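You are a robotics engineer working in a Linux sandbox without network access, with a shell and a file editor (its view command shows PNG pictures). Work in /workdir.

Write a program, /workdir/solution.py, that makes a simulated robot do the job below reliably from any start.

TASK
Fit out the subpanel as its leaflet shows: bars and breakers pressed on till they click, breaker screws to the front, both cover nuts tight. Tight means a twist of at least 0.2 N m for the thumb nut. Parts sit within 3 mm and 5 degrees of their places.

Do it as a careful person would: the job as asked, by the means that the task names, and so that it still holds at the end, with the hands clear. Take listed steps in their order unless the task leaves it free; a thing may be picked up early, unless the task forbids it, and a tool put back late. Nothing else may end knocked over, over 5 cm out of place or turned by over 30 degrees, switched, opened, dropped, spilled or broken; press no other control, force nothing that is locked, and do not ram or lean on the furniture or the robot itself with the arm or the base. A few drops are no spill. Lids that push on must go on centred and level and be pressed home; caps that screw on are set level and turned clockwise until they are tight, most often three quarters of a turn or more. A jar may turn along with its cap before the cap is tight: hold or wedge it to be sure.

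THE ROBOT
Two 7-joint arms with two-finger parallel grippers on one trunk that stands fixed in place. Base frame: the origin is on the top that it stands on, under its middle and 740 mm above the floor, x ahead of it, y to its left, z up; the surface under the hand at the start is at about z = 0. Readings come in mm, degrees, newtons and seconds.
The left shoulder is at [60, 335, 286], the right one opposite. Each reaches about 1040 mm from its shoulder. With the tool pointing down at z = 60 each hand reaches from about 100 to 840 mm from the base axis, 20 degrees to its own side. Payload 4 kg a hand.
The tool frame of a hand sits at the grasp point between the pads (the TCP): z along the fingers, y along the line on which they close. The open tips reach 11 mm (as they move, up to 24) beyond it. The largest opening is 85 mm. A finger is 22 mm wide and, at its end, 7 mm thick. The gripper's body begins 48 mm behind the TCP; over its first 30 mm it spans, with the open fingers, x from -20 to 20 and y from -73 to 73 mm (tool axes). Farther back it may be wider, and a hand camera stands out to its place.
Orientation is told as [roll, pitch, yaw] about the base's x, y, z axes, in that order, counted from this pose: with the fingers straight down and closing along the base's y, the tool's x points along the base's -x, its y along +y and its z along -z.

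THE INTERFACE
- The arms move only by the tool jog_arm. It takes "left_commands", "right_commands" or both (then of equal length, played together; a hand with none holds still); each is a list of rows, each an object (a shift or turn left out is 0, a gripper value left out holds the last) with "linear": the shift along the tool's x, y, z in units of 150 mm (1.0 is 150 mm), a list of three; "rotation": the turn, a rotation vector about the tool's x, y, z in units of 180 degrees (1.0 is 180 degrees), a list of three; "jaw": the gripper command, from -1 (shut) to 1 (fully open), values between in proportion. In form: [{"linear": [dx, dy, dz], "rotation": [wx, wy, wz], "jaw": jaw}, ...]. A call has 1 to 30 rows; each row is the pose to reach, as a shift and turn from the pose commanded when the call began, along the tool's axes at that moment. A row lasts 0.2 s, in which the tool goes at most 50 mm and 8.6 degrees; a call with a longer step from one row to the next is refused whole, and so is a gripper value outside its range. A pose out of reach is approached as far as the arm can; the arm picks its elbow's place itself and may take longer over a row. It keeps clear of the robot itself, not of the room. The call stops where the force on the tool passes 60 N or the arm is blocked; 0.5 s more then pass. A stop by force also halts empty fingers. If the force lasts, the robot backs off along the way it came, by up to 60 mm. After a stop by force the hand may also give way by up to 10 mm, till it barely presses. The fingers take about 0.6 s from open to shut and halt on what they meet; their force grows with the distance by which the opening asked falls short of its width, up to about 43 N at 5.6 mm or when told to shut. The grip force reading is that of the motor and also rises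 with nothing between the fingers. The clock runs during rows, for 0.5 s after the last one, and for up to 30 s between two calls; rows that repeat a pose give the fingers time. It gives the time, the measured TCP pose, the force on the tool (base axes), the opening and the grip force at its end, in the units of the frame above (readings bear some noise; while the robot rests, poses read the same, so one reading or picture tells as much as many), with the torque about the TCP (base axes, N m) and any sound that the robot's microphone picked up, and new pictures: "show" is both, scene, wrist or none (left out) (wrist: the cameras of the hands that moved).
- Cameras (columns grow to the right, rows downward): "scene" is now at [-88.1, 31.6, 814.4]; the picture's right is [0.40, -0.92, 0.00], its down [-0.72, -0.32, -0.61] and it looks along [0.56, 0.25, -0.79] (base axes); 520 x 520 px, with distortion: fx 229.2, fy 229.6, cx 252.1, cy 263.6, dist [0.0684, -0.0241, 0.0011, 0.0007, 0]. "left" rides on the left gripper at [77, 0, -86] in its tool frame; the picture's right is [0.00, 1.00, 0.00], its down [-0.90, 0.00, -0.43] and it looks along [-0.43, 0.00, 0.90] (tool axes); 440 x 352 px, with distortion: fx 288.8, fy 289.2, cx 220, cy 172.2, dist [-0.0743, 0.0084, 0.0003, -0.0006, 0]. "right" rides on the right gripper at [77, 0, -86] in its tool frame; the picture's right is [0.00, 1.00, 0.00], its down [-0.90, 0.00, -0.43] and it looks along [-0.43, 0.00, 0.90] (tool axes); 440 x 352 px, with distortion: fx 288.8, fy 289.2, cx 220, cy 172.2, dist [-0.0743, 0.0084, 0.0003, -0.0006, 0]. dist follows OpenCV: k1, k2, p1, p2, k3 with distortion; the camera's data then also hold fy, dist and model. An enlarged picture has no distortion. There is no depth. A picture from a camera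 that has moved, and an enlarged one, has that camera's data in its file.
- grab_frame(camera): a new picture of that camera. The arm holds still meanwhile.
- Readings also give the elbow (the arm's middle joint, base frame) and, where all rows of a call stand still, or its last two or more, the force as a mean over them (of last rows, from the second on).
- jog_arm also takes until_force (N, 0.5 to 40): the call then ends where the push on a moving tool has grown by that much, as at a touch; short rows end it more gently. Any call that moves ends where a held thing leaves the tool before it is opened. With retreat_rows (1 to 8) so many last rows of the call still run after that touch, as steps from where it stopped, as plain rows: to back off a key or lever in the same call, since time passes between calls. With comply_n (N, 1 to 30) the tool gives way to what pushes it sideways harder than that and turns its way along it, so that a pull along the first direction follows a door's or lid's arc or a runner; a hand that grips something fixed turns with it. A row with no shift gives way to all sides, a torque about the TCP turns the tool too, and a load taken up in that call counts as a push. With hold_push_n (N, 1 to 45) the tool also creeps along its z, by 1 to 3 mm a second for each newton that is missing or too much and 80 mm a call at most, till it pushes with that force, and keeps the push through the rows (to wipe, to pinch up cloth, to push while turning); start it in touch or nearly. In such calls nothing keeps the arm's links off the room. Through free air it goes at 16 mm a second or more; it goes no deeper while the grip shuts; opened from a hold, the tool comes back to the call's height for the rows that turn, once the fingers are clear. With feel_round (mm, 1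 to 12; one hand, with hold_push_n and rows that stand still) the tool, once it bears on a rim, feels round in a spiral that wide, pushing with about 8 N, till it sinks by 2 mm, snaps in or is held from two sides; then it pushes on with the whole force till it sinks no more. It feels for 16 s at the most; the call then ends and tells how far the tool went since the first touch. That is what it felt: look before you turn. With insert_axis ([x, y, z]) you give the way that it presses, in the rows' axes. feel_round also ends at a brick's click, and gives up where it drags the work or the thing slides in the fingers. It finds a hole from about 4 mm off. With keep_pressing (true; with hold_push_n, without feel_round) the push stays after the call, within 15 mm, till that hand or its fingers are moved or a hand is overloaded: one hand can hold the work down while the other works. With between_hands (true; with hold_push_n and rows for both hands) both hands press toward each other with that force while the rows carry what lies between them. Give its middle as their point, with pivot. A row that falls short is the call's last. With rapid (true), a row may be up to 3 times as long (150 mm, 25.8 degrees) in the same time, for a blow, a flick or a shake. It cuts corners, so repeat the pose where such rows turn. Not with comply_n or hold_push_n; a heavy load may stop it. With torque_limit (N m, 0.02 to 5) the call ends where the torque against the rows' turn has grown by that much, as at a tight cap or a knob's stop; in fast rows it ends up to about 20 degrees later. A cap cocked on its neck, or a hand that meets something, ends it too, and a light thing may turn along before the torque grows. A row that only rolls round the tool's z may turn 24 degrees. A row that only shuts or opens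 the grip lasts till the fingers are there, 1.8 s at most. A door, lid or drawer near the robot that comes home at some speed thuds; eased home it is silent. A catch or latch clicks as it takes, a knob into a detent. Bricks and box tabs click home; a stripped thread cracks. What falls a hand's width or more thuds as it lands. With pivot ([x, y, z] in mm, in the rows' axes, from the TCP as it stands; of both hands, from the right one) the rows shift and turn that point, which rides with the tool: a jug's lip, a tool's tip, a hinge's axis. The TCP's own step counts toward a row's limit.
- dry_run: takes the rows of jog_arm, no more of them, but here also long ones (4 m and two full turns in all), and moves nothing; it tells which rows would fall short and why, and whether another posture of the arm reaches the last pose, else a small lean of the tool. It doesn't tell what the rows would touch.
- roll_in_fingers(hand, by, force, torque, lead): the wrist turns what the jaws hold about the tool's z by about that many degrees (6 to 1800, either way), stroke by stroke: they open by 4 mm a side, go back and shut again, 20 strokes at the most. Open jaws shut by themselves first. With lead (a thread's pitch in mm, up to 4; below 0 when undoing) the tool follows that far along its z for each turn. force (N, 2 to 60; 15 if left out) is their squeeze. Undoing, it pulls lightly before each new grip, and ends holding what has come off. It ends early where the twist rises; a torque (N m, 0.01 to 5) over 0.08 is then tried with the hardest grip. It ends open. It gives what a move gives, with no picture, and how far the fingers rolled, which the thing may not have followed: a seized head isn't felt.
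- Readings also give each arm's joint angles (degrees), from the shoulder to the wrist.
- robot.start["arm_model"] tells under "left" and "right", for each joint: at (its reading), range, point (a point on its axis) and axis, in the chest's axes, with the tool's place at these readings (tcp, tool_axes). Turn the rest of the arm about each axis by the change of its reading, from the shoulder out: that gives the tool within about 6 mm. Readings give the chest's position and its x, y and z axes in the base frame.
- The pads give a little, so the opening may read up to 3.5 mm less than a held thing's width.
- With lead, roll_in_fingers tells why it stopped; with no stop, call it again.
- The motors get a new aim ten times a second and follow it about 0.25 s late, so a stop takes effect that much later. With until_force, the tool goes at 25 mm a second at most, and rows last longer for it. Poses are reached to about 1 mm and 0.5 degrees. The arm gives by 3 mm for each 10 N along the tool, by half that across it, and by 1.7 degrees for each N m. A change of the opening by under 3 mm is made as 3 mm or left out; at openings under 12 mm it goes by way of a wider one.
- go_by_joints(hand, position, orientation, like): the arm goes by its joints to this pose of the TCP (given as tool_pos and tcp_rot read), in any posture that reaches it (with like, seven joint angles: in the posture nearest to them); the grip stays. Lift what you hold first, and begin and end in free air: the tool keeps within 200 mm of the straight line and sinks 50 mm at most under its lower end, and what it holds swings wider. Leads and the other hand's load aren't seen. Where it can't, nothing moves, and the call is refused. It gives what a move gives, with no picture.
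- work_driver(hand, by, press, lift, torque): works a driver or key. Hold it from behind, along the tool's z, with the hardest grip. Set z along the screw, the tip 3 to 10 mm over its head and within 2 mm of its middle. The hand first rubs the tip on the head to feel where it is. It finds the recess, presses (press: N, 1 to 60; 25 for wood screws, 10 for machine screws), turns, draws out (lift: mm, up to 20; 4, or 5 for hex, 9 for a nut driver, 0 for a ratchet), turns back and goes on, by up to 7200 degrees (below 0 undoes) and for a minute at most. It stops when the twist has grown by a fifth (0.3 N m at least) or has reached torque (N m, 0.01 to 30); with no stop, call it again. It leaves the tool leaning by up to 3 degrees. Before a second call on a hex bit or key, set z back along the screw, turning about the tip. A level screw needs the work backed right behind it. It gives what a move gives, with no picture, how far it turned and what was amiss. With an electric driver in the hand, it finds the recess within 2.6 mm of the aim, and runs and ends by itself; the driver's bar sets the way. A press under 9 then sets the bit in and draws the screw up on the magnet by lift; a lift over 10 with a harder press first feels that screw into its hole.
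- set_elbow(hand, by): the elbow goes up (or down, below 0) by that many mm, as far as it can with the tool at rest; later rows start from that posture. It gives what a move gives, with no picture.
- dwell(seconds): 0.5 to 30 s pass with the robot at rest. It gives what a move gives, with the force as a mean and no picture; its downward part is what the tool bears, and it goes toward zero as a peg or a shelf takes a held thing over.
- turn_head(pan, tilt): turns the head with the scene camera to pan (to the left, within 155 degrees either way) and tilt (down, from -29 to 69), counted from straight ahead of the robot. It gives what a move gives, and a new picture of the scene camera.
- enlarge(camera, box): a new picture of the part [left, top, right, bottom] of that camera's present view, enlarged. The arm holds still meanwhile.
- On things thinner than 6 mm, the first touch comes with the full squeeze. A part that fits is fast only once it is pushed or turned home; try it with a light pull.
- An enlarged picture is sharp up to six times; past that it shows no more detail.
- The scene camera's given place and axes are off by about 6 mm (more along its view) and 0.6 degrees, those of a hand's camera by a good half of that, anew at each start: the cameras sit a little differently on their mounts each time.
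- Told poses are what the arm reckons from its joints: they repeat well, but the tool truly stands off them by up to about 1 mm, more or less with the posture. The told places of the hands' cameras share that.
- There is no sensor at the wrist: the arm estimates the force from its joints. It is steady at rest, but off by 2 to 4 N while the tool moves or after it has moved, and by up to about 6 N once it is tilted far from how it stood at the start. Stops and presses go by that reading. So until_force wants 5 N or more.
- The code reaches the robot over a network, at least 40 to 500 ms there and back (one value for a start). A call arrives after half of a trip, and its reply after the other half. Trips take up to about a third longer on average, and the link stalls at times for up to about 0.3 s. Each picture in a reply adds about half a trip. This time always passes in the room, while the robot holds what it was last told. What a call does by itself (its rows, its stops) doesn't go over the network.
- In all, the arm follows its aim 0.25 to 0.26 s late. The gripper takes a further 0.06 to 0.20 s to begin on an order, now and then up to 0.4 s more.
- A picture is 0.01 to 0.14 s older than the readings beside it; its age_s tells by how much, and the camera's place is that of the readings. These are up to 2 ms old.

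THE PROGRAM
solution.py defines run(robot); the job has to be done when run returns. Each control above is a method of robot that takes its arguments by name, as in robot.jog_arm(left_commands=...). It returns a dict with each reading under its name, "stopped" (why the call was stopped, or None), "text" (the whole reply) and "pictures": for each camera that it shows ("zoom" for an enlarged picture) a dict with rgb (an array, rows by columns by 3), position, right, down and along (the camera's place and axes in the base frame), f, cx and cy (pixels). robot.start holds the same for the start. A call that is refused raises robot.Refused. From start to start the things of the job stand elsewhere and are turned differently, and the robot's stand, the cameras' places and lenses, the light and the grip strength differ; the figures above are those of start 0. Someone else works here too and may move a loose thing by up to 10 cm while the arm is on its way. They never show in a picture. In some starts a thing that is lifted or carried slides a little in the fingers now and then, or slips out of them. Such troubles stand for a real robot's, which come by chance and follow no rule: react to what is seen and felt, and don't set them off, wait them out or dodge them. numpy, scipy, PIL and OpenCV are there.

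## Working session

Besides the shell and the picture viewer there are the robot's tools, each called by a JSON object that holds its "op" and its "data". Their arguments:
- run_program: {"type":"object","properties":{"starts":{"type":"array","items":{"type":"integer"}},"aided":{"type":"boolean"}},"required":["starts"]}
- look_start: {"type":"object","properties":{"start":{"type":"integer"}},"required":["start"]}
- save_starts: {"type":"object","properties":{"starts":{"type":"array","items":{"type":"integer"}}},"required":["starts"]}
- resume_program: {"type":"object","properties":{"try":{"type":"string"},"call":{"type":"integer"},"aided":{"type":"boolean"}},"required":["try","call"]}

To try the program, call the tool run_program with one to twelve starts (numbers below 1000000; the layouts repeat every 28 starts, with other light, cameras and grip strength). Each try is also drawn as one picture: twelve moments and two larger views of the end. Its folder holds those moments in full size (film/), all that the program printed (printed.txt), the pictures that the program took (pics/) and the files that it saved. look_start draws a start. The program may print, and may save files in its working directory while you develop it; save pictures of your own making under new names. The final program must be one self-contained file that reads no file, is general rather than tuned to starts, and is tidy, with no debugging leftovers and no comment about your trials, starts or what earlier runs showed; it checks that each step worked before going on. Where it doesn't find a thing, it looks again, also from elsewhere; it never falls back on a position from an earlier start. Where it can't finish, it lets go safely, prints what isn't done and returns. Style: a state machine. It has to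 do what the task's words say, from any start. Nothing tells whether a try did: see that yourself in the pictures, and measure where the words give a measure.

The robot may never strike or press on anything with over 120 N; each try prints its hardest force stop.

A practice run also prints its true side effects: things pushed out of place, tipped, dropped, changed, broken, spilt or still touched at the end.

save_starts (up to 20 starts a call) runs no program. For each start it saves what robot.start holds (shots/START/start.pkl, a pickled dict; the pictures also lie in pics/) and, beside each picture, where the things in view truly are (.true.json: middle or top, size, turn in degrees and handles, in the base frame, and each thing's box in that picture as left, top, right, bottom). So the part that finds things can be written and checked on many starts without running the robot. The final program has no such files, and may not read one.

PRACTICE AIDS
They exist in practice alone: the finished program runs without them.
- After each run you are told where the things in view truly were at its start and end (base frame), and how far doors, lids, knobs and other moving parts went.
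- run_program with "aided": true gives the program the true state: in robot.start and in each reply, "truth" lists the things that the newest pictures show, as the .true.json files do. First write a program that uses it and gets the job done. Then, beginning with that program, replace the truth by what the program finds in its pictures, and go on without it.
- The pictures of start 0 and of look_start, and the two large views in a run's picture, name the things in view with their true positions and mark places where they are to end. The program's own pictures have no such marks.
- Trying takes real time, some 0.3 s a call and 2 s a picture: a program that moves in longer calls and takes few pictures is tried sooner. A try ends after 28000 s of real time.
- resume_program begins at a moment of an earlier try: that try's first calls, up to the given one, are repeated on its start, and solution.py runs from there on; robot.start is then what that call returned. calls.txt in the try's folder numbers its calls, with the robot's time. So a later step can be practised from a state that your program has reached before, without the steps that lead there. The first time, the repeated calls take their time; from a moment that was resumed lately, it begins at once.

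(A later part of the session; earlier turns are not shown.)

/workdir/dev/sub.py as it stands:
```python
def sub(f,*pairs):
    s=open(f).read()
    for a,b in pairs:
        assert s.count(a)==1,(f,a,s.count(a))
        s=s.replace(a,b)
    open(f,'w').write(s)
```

```bash
cd /workdir/dev; python t12.py 0 2 6 11 13 18 19 | cut -c1-150
```

```text
2
   0.6s set down neutral bar at [488. 328.] yaw  -16 w9/17 spin  -16 lean [ -3. -10.] tcp [-30.   0.  41.] -> [495. 367.] yaw   -0 spin   -0
   0.3s set down white       at [1021.  228.] yaw   15 w44/58 spin   15 lean [ 16. -58.] tcp [-11.   0.  64.] -> [729. 384.] yaw   -0 spin   -0
   0.3s set down blue        at [953. 125.] yaw    1 w44/58 spin    1 lean [  1. -45.] tcp [-9.  0. 67.] -> [729. 366.] yaw   -0 spin   -0
   0.3s set down blue        at [1011.  135.] yaw   30 w48/62 spin    7 lean [  9. -69.] tcp [-13.   5.  61.] -> [729. 366.] yaw   -0 spin  -23
   0.3s set down yellow      at [1001.  388.] yaw   -6 w44/58 spin   -6 lean [ -5. -50.] tcp [-10.   0.  66.] -> [729. 366.] yaw   -0 spin   -0
   0.6s set down nut         at [394. 324.] yaw   -0 w26/40 spin  -90 lean [-10.   0.] tcp [ 0.  3. 28.] -> [351. 331.] yaw   -0 spin  -90
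   moves 26 worst 0.6
6
   0.3s set down white       at [1004.  167.] yaw   19 w48/62 spin   -4 lean [ -3. -55.] tcp [-9.  4. 65.] -> [728. 367.] yaw   -0 spin  -23
   0.3s set down blue        at [951. 182.] yaw   -1 w44/58 spin   -1 lean [ -1. -45.] tcp [-7.  0. 67.] -> [728. 367.] yaw   -0 spin   -0
   0.3s set down blue        at [1006.  268.] yaw   18 w44/58 spin   18 lean [ 20. -62.] tcp [-10.   0.  63.] -> [728. 385.] yaw   -0 spin   -0
   0.3s set down yellow      at [956. 376.] yaw   25 w44/58 spin   25 lean [ 19. -41.] tcp [-7.  0. 67.] -> [728. 367.] yaw   -0 spin   -0
   1.3s set down nut         at [502. 319.] yaw   -0 w26/40 spin  -90 lean [-10.   0.] tcp [ 0.  9. 28.] -> [512. 385.] yaw   -0 spin  -90
   moves 25 worst 1.3
11
   0.8s set down grommet     at [644. 334.] yaw    7 w32/46 spin  -83 lean [ 0. -0.] tcp [ 0.  2. 34.] -> [657. 422.] yaw   -0 spin  -90
   0.9s set down ground bar  at [586. 371.] yaw    0 w15/29 spin    0 lean [ 0. -0.] tcp [ 0.  0. 27.] -> [657. 422.] yaw   -0 spin   -0
   1.0s set down nut         at [441. 367.] yaw    2 w26/40 spin   62 lean [-0.  0.] tcp [ 0.  0. 26.] -> [405. 422.] yaw   -0 spin   60
   0.6s drag     neutral bar at [497. 320.] yaw    7 w0/0 spin   90 lean [ 0. -0.] tcp [ 0.  0. 47.] -> [497. 359.] yaw    7 spin   90
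   0.3s set down white       at [1017.  230.] yaw  -17 w44/58 spin  -17 lean [-16. -53.] tcp [-7.  0. 65.] -> [693. 368.] yaw   -0 spin   -0
   0.3s set down yellow      at [1010.  400.] yaw    0 w44/58 spin    0 lean [  0. -55.] tcp [-9.  0. 65.] -> [693. 368.] yaw   -0 spin   -0
   moves 26 worst 1.0
13
   0.7s drag     ground bar  at [564. 316.] yaw    3 w0/0 spin   90 lean [ 0. -0.] tcp [20.  2. 47.] -> [564. 359.] yaw    3 spin   90
   0.3s set down white       at [1012.  242.] yaw   -9 w44/58 spin   -9 lean [ -9. -54.] tcp [-3.  0. 65.] -> [727. 367.] yaw   -0 spin   -0
   0.3s set down blue        at [903. 136.] yaw   28 w44/58 spin   28 lean [ 21. -40.] tcp [-7.  0. 67.] -> [727. 367.] yaw   -0 spin   -0
   0.3s set down blue        at [963. 244.] yaw    2 w44/58 spin    2 lean [  2. -45.] tcp [-7.  0. 67.] -> [727. 367.] yaw   -0 spin   -0
   0.3s set down yellow      at [993. 340.] yaw    1 w44/58 spin    1 lean [  1. -50.] tcp [-8.  0. 66.] -> [727. 367.] yaw   -0 spin   -0
   moves 25 worst 0.7
18
   0.3s set down neutral bar at [390. 323.] yaw   21 w9/23 spin   21 lean [ 2. -5.] tcp [-37.   0.  41.] -> [403. 422.] yaw   -0 spin   -0
   0.4s set down ground bar  at [576. 337.] yaw    4 w9/17 spin    4 lean [-0.  5.] tcp [ 1.  0. 41.] -> [601. 368.] yaw   -0 spin   -0
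   0.3s set down white       at [962. 144.] yaw  -26 w44/58 spin  -26 lean [-22. -45.] tcp [-8.  0. 66.] -> [691. 368.] yaw   -0 spin   -0
   0.4s set down yellow      at [735. 313.] yaw   -7 w44/58 spin   -7 lean [ 0. -0.] tcp [ 4.  0. 65.] -> [727. 368.] yaw   -0 spin   -0
   0.3s set down blue        at [988. 239.] yaw   17 w44/58 spin   17 lean [ 16. -53.] tcp [-9.  0. 65.] -> [727. 368.] yaw   -0 spin   -0
   0.3s set down yellow      at [975. 400.] yaw   -7 w44/58 spin   -7 lean [ -5. -45.] tcp [-7.  0. 67.] -> [727. 368.] yaw   -0 spin   -0
   moves 26 worst 0.4
19
   1.0s set down grommet     at [633. 314.] yaw   -7 w32/46 spin  -97 lean [-15.   2.] tcp [ 0. 16. 28.] -> [675. 384.] yaw   -0 spin  -90
   0.3s set down white       at [1014.  242.] yaw  -15 w44/58 spin  -15 lean [-13. -48.] tcp [-10.   0.  66.] -> [729. 366.] yaw   -0 spin   -0
   0.3s set down blue        at [976. 143.] yaw  -28 w44/58 spin  -28 lean [-26. -49.] tcp [-9.  0. 65.] -> [729. 366.] yaw   -0 spin   -0
   0.3s set down yellow      at [1010.  391.] yaw   -7 w44/58 spin   -7 lean [ -7. -55.] tcp [-9.  0. 65.] -> [729. 366.] yaw   -0 spin   -0
   1.2s set down nut         at [564. 323.] yaw   -0 w26/40 spin  -90 lean [-5.  0.] tcp [ 0.  7. 27.] -> [567. 385.] yaw   -0 spin  -90
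   moves 25 worst 1.2
```

```bash
cd /workdir; cat dev/x4.py | cut -c1-220; grep -n -i "drag\|touch" runs/015_start0/printed.txt | cut -c1-260 | head; grep -h "^grip" runs/01*/printed.txt | cut -c1-170 | head -20; grep -h "heard" runs/01*/printed.txt | cut -c1-330 | head -4
```

```text
def margins(a,box,kind,held,goal,name,h,oth,offs):
    held,goal=xhover(a,box,kind,held,goal,h+3,name,oth)
    tgt=goal@inv(held)
    if kind=='nut': tgt=pose(goal[:3,3],stance(0))@pose(-held[:3,3])
    for o in offs:
        t=pose((*o,0))@tgt
        a.go(raised(t,h)); a.trim(raised(t,h),held[:3,3],0.4); p0=(inv(goal)@a.tool@held)[:3,3]
        a.shift((0,0,-h-5),step=4,until_force=7); print(kind,o,'from',p0.round(1),'to',(inv(goal)@a.tool@held)[:3,3].round(1),a.force)
        a.go(raised(a.tool,h+2-(inv(goal)@a.tool@held)[2,3]),step=5)
    a.go(raised(tgt,h)); a.trim(raised(tgt,h),held[:3,3],0.4); a.shift((0,0,-h-5),step=4,until_force=7); print(kind,'final',(inv(goal)@a.tool@held)[:3,3].round(1))
OFFS=[(1,0),(-1,0),(1.7,0),(-1.7,0),(2.5,0),(0,1),(0,-1),(0,1.7),(0,-1.7),(0,2.5)]
def run(robot):
    a,box=xstart(robot)
    held=xpick(a,box,'grommet',flat(665,412,-2),12,12.9,name='g')
    margins(a,box,'grommet',held,box@flat(0,88.7,0,28),'g',31,[],OFFS)
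    a.grip(26); a.shift((0,0,60))
    # drag the ground bar by its top
    T=flat(621.3,372,-5)
    a.go(raised(a.aim,50),raised(T@pose((0,0,23),stance(90))@pose((0,0,-24.3)),80),opening=0); a.shift((0,0,-70)); a.shift((0,0,-20),step=3,until_force=6); show(a,'touch')
    a.shift((0,0,-3)); show(a,'press')
    a.shift((0,-20,0),step=2); show(a,'drag'); a.shift((0,0,90)); a.go(pose(a.aim[:3,3],stance(0)),opening=85)
    v=a.look(around('ground bar',T,35)); keep(a,v,'drag'); T=Pattern('ground bar').search(v,(560,320),(680,420),1)[0]; print(P(T))
    if abs(wrap(yaw_of(T)))>90: T=T@flat(0,0,180)
    held=xpick(a,box,'ground bar',T,2.5,15.2,name='n')
    margins(a,box,'ground bar',held,box@flat(-65,53,0,22),'n',12,[],OFFS)
    a.shift((0,0,-20),step=3); show(a,'press'); a.go(a.tool); a.grip(26); a.shift((0,0,70))
    held=xpick(a,box,'blue',flat(799,250,6),43.5,43.9,name='y',off=(-3.5,0),tilt=15)
    margins(a,box,'blue',held,box@flat(slot_x(7),-22,0,14.4),'y',13,[],OFFS)
    for k in range(8):
        a.shift((0,0,-3),step=3); show(a,'press')
        if 'snap' in a.reply['text']: break
    a.go(a.tool); a.grip(56); a.shift((0,0,70))
    held=xpick(a,box,'nut',flat(462.5,406,0),3,23.7,name='u')
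    margins(a,box,'nut',held,box@flat(147,45,0,58.3),'u',14,[],OFFS)
19:touch: t=214.2 p=[621.0, 371.9, 46.6] r=[-0.1, 0.2, -95.0] F=[1.5, -1.0, 1.8] M=[0.3, 0.31, 0.15] w=0.0 g=32.4 stop=stopped in row 6 (left hand): the force on the tool changed by as much as was asked; the commanded pose now lies on the row's line, as far al
21:drag: t=218.6 p=[622.0, 353.1, 46.5] r=[0.2, 0.3, -95.0] F=[0.7, 0.1, 5.1] M=[0.42, 0.21, 0.0] w=0.0 g=33.1 stop=None 
grip: t=30.2 p=[609.1, 437.2, 36.3] r=[0.0, 0.1, -169.2] F=[2.1, -0.1, 1.0] M=[-0.01, 0.32, 0.0] w=12.9 g=42.8 stop=None 
grip: t=75.0 p=[466.4, 353.4, 26.9] r=[0.1, -0.4, -176.4] F=[0.7, -0.8, 0.4] M=[0.16, 0.15, 0.19] w=14.9 g=42.6 stop=None 
grip: t=123.0 p=[735.2, 126.2, 66.1] r=[-0.2, -0.4, -176.9] F=[2.3, -2.0, 0.2] M=[0.41, 0.34, -0.04] w=43.9 g=42.8 stop=None 
grip: t=156.0 p=[827.3, 381.4, 67.8] r=[-0.4, 20.2, -165.6] F=[0.2, -0.1, -0.2] M=[-0.01, 0.14, 0.09] w=43.9 g=42.7 stop=None 
grip: t=206.3 p=[725.2, 343.7, 62.8] r=[-2.0, 0.5, -176.9] F=[-2.2, 7.5, 34.9] M=[-0.76, 0.62, -0.16] w=43.9 g=42.1 stop=None 
grip: t=206.8 p=[220.2, 222.9, 36.4] r=[0.0, 21.8, -91.8] F=[1.3, -1.1, 1.1] M=[0.21, 0.22, 0.16] w=0.0 g=35.0 stop=None 
grip: t=248.8 p=[462.6, 406.0, 26.3] r=[0.0, -0.1, -179.9] F=[2.4, -1.8, 1.4] M=[0.28, 0.35, 0.27] w=25.7 g=42.5 stop=None 
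grip: t=220.1 p=[210.6, 287.6, 36.9] r=[-0.1, 30.1, -91.8] F=[1.7, 0.7, 0.8] M=[-0.13, -0.03, 0.14] w=21.4 g=42.5 stop=None 
grip: t=266.4 p=[462.6, 406.1, 27.0] r=[-0.1, -0.1, 180.0] F=[1.6, -2.0, 0.7] M=[0.28, 0.25, 0.14] w=26.1 g=42.9 stop=None 
grip: t=120.5 p=[664.5, 410.9, 36.2] r=[-0.2, 0.0, 178.0] F=[1.7, -0.8, 1.0] M=[0.13, 0.26, 0.06] w=12.9 g=43.0 stop=None 
grip: t=241.0 p=[619.8, 355.1, 23.9] r=[0.4, 0.0, 174.8] F=[12.2, 11.9, 12.9] M=[0.05, 0.46, 0.36] w=32.7 g=25.2 stop=None 
grip: t=344.4 p=[788.7, 248.2, 67.0] r=[-0.1, 15.1, -174.7] F=[0.3, 0.7, -0.4] M=[-0.11, 0.07, 0.19] w=43.9 g=42.5 stop=None 
grip: t=442.5 p=[463.0, 406.0, 27.4] r=[-0.1, 0.0, -179.9] F=[0.2, -0.6, 1.8] M=[0.1, 0.01, 0.19] w=0.0 g=31.9 stop=None 
grip: t=488.0 p=[696.6, 259.6, 88.0] r=[0.2, -0.1, 179.9] F=[0.2, 0.9, -0.3] M=[-0.21, 0.04, -0.07] w=25.7 g=42.0 stop=None 
grip: t=587.9 p=[377.7, 345.2, 36.1] r=[0.9, 0.8, 179.7] F=[2.1, -1.2, 4.2] M=[-0.06, 0.46, -0.01] w=25.1 g=42.6 stop=None stops so far: 1, the hardest at 72 N
grip: t=779.6 p=[402.8, 259.5, 90.0] r=[0.3, 0.5, 35.8] F=[0.3, 0.0, 2.0] M=[0.1, 0.19, 0.09] w=25.1 g=43.4 stop=None stops so far: 1, the hardest at 72 N
press: t=99.5 p=[614.7, 267.4, 48.6] r=[-0.1, -0.4, 179.9] F=[-5.3, 2.3, 20.4] M=[-0.27, 0.47, 0.15] w=14.9 g=42.6 stop=None heard: snap
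press: t=135.7 p=[663.7, 192.3, 80.0] r=[-0.3, -0.2, 179.9] F=[-6.7, 1.7, 23.7] M=[0.09, 0.66, 0.29] w=43.9 g=43.4 stop=None heard: snap
heard: snap ['stopped', 'text', 'time', 'left_tool_pos', 'left_tcp_rot', 'left_force', 'left_mean force', 'left_wrist_torque', 'left_width', 'left_gripper_force', 'left_joint angles', 'left_elbow', 'right_tool_pos', 'right_tcp_rot', 'right_force', 'right_mean force', 'right_wrist_torque', 'right_width', 'right_gripper_force', 'r
press: t=180.5 p=[617.7, 192.5, 81.8] r=[-0.2, 20.2, -180.0] F=[-18.1, 2.4, 25.3] M=[0.14, 0.42, 0.1] w=43.9 g=43.1 stop=None heard: snap
```

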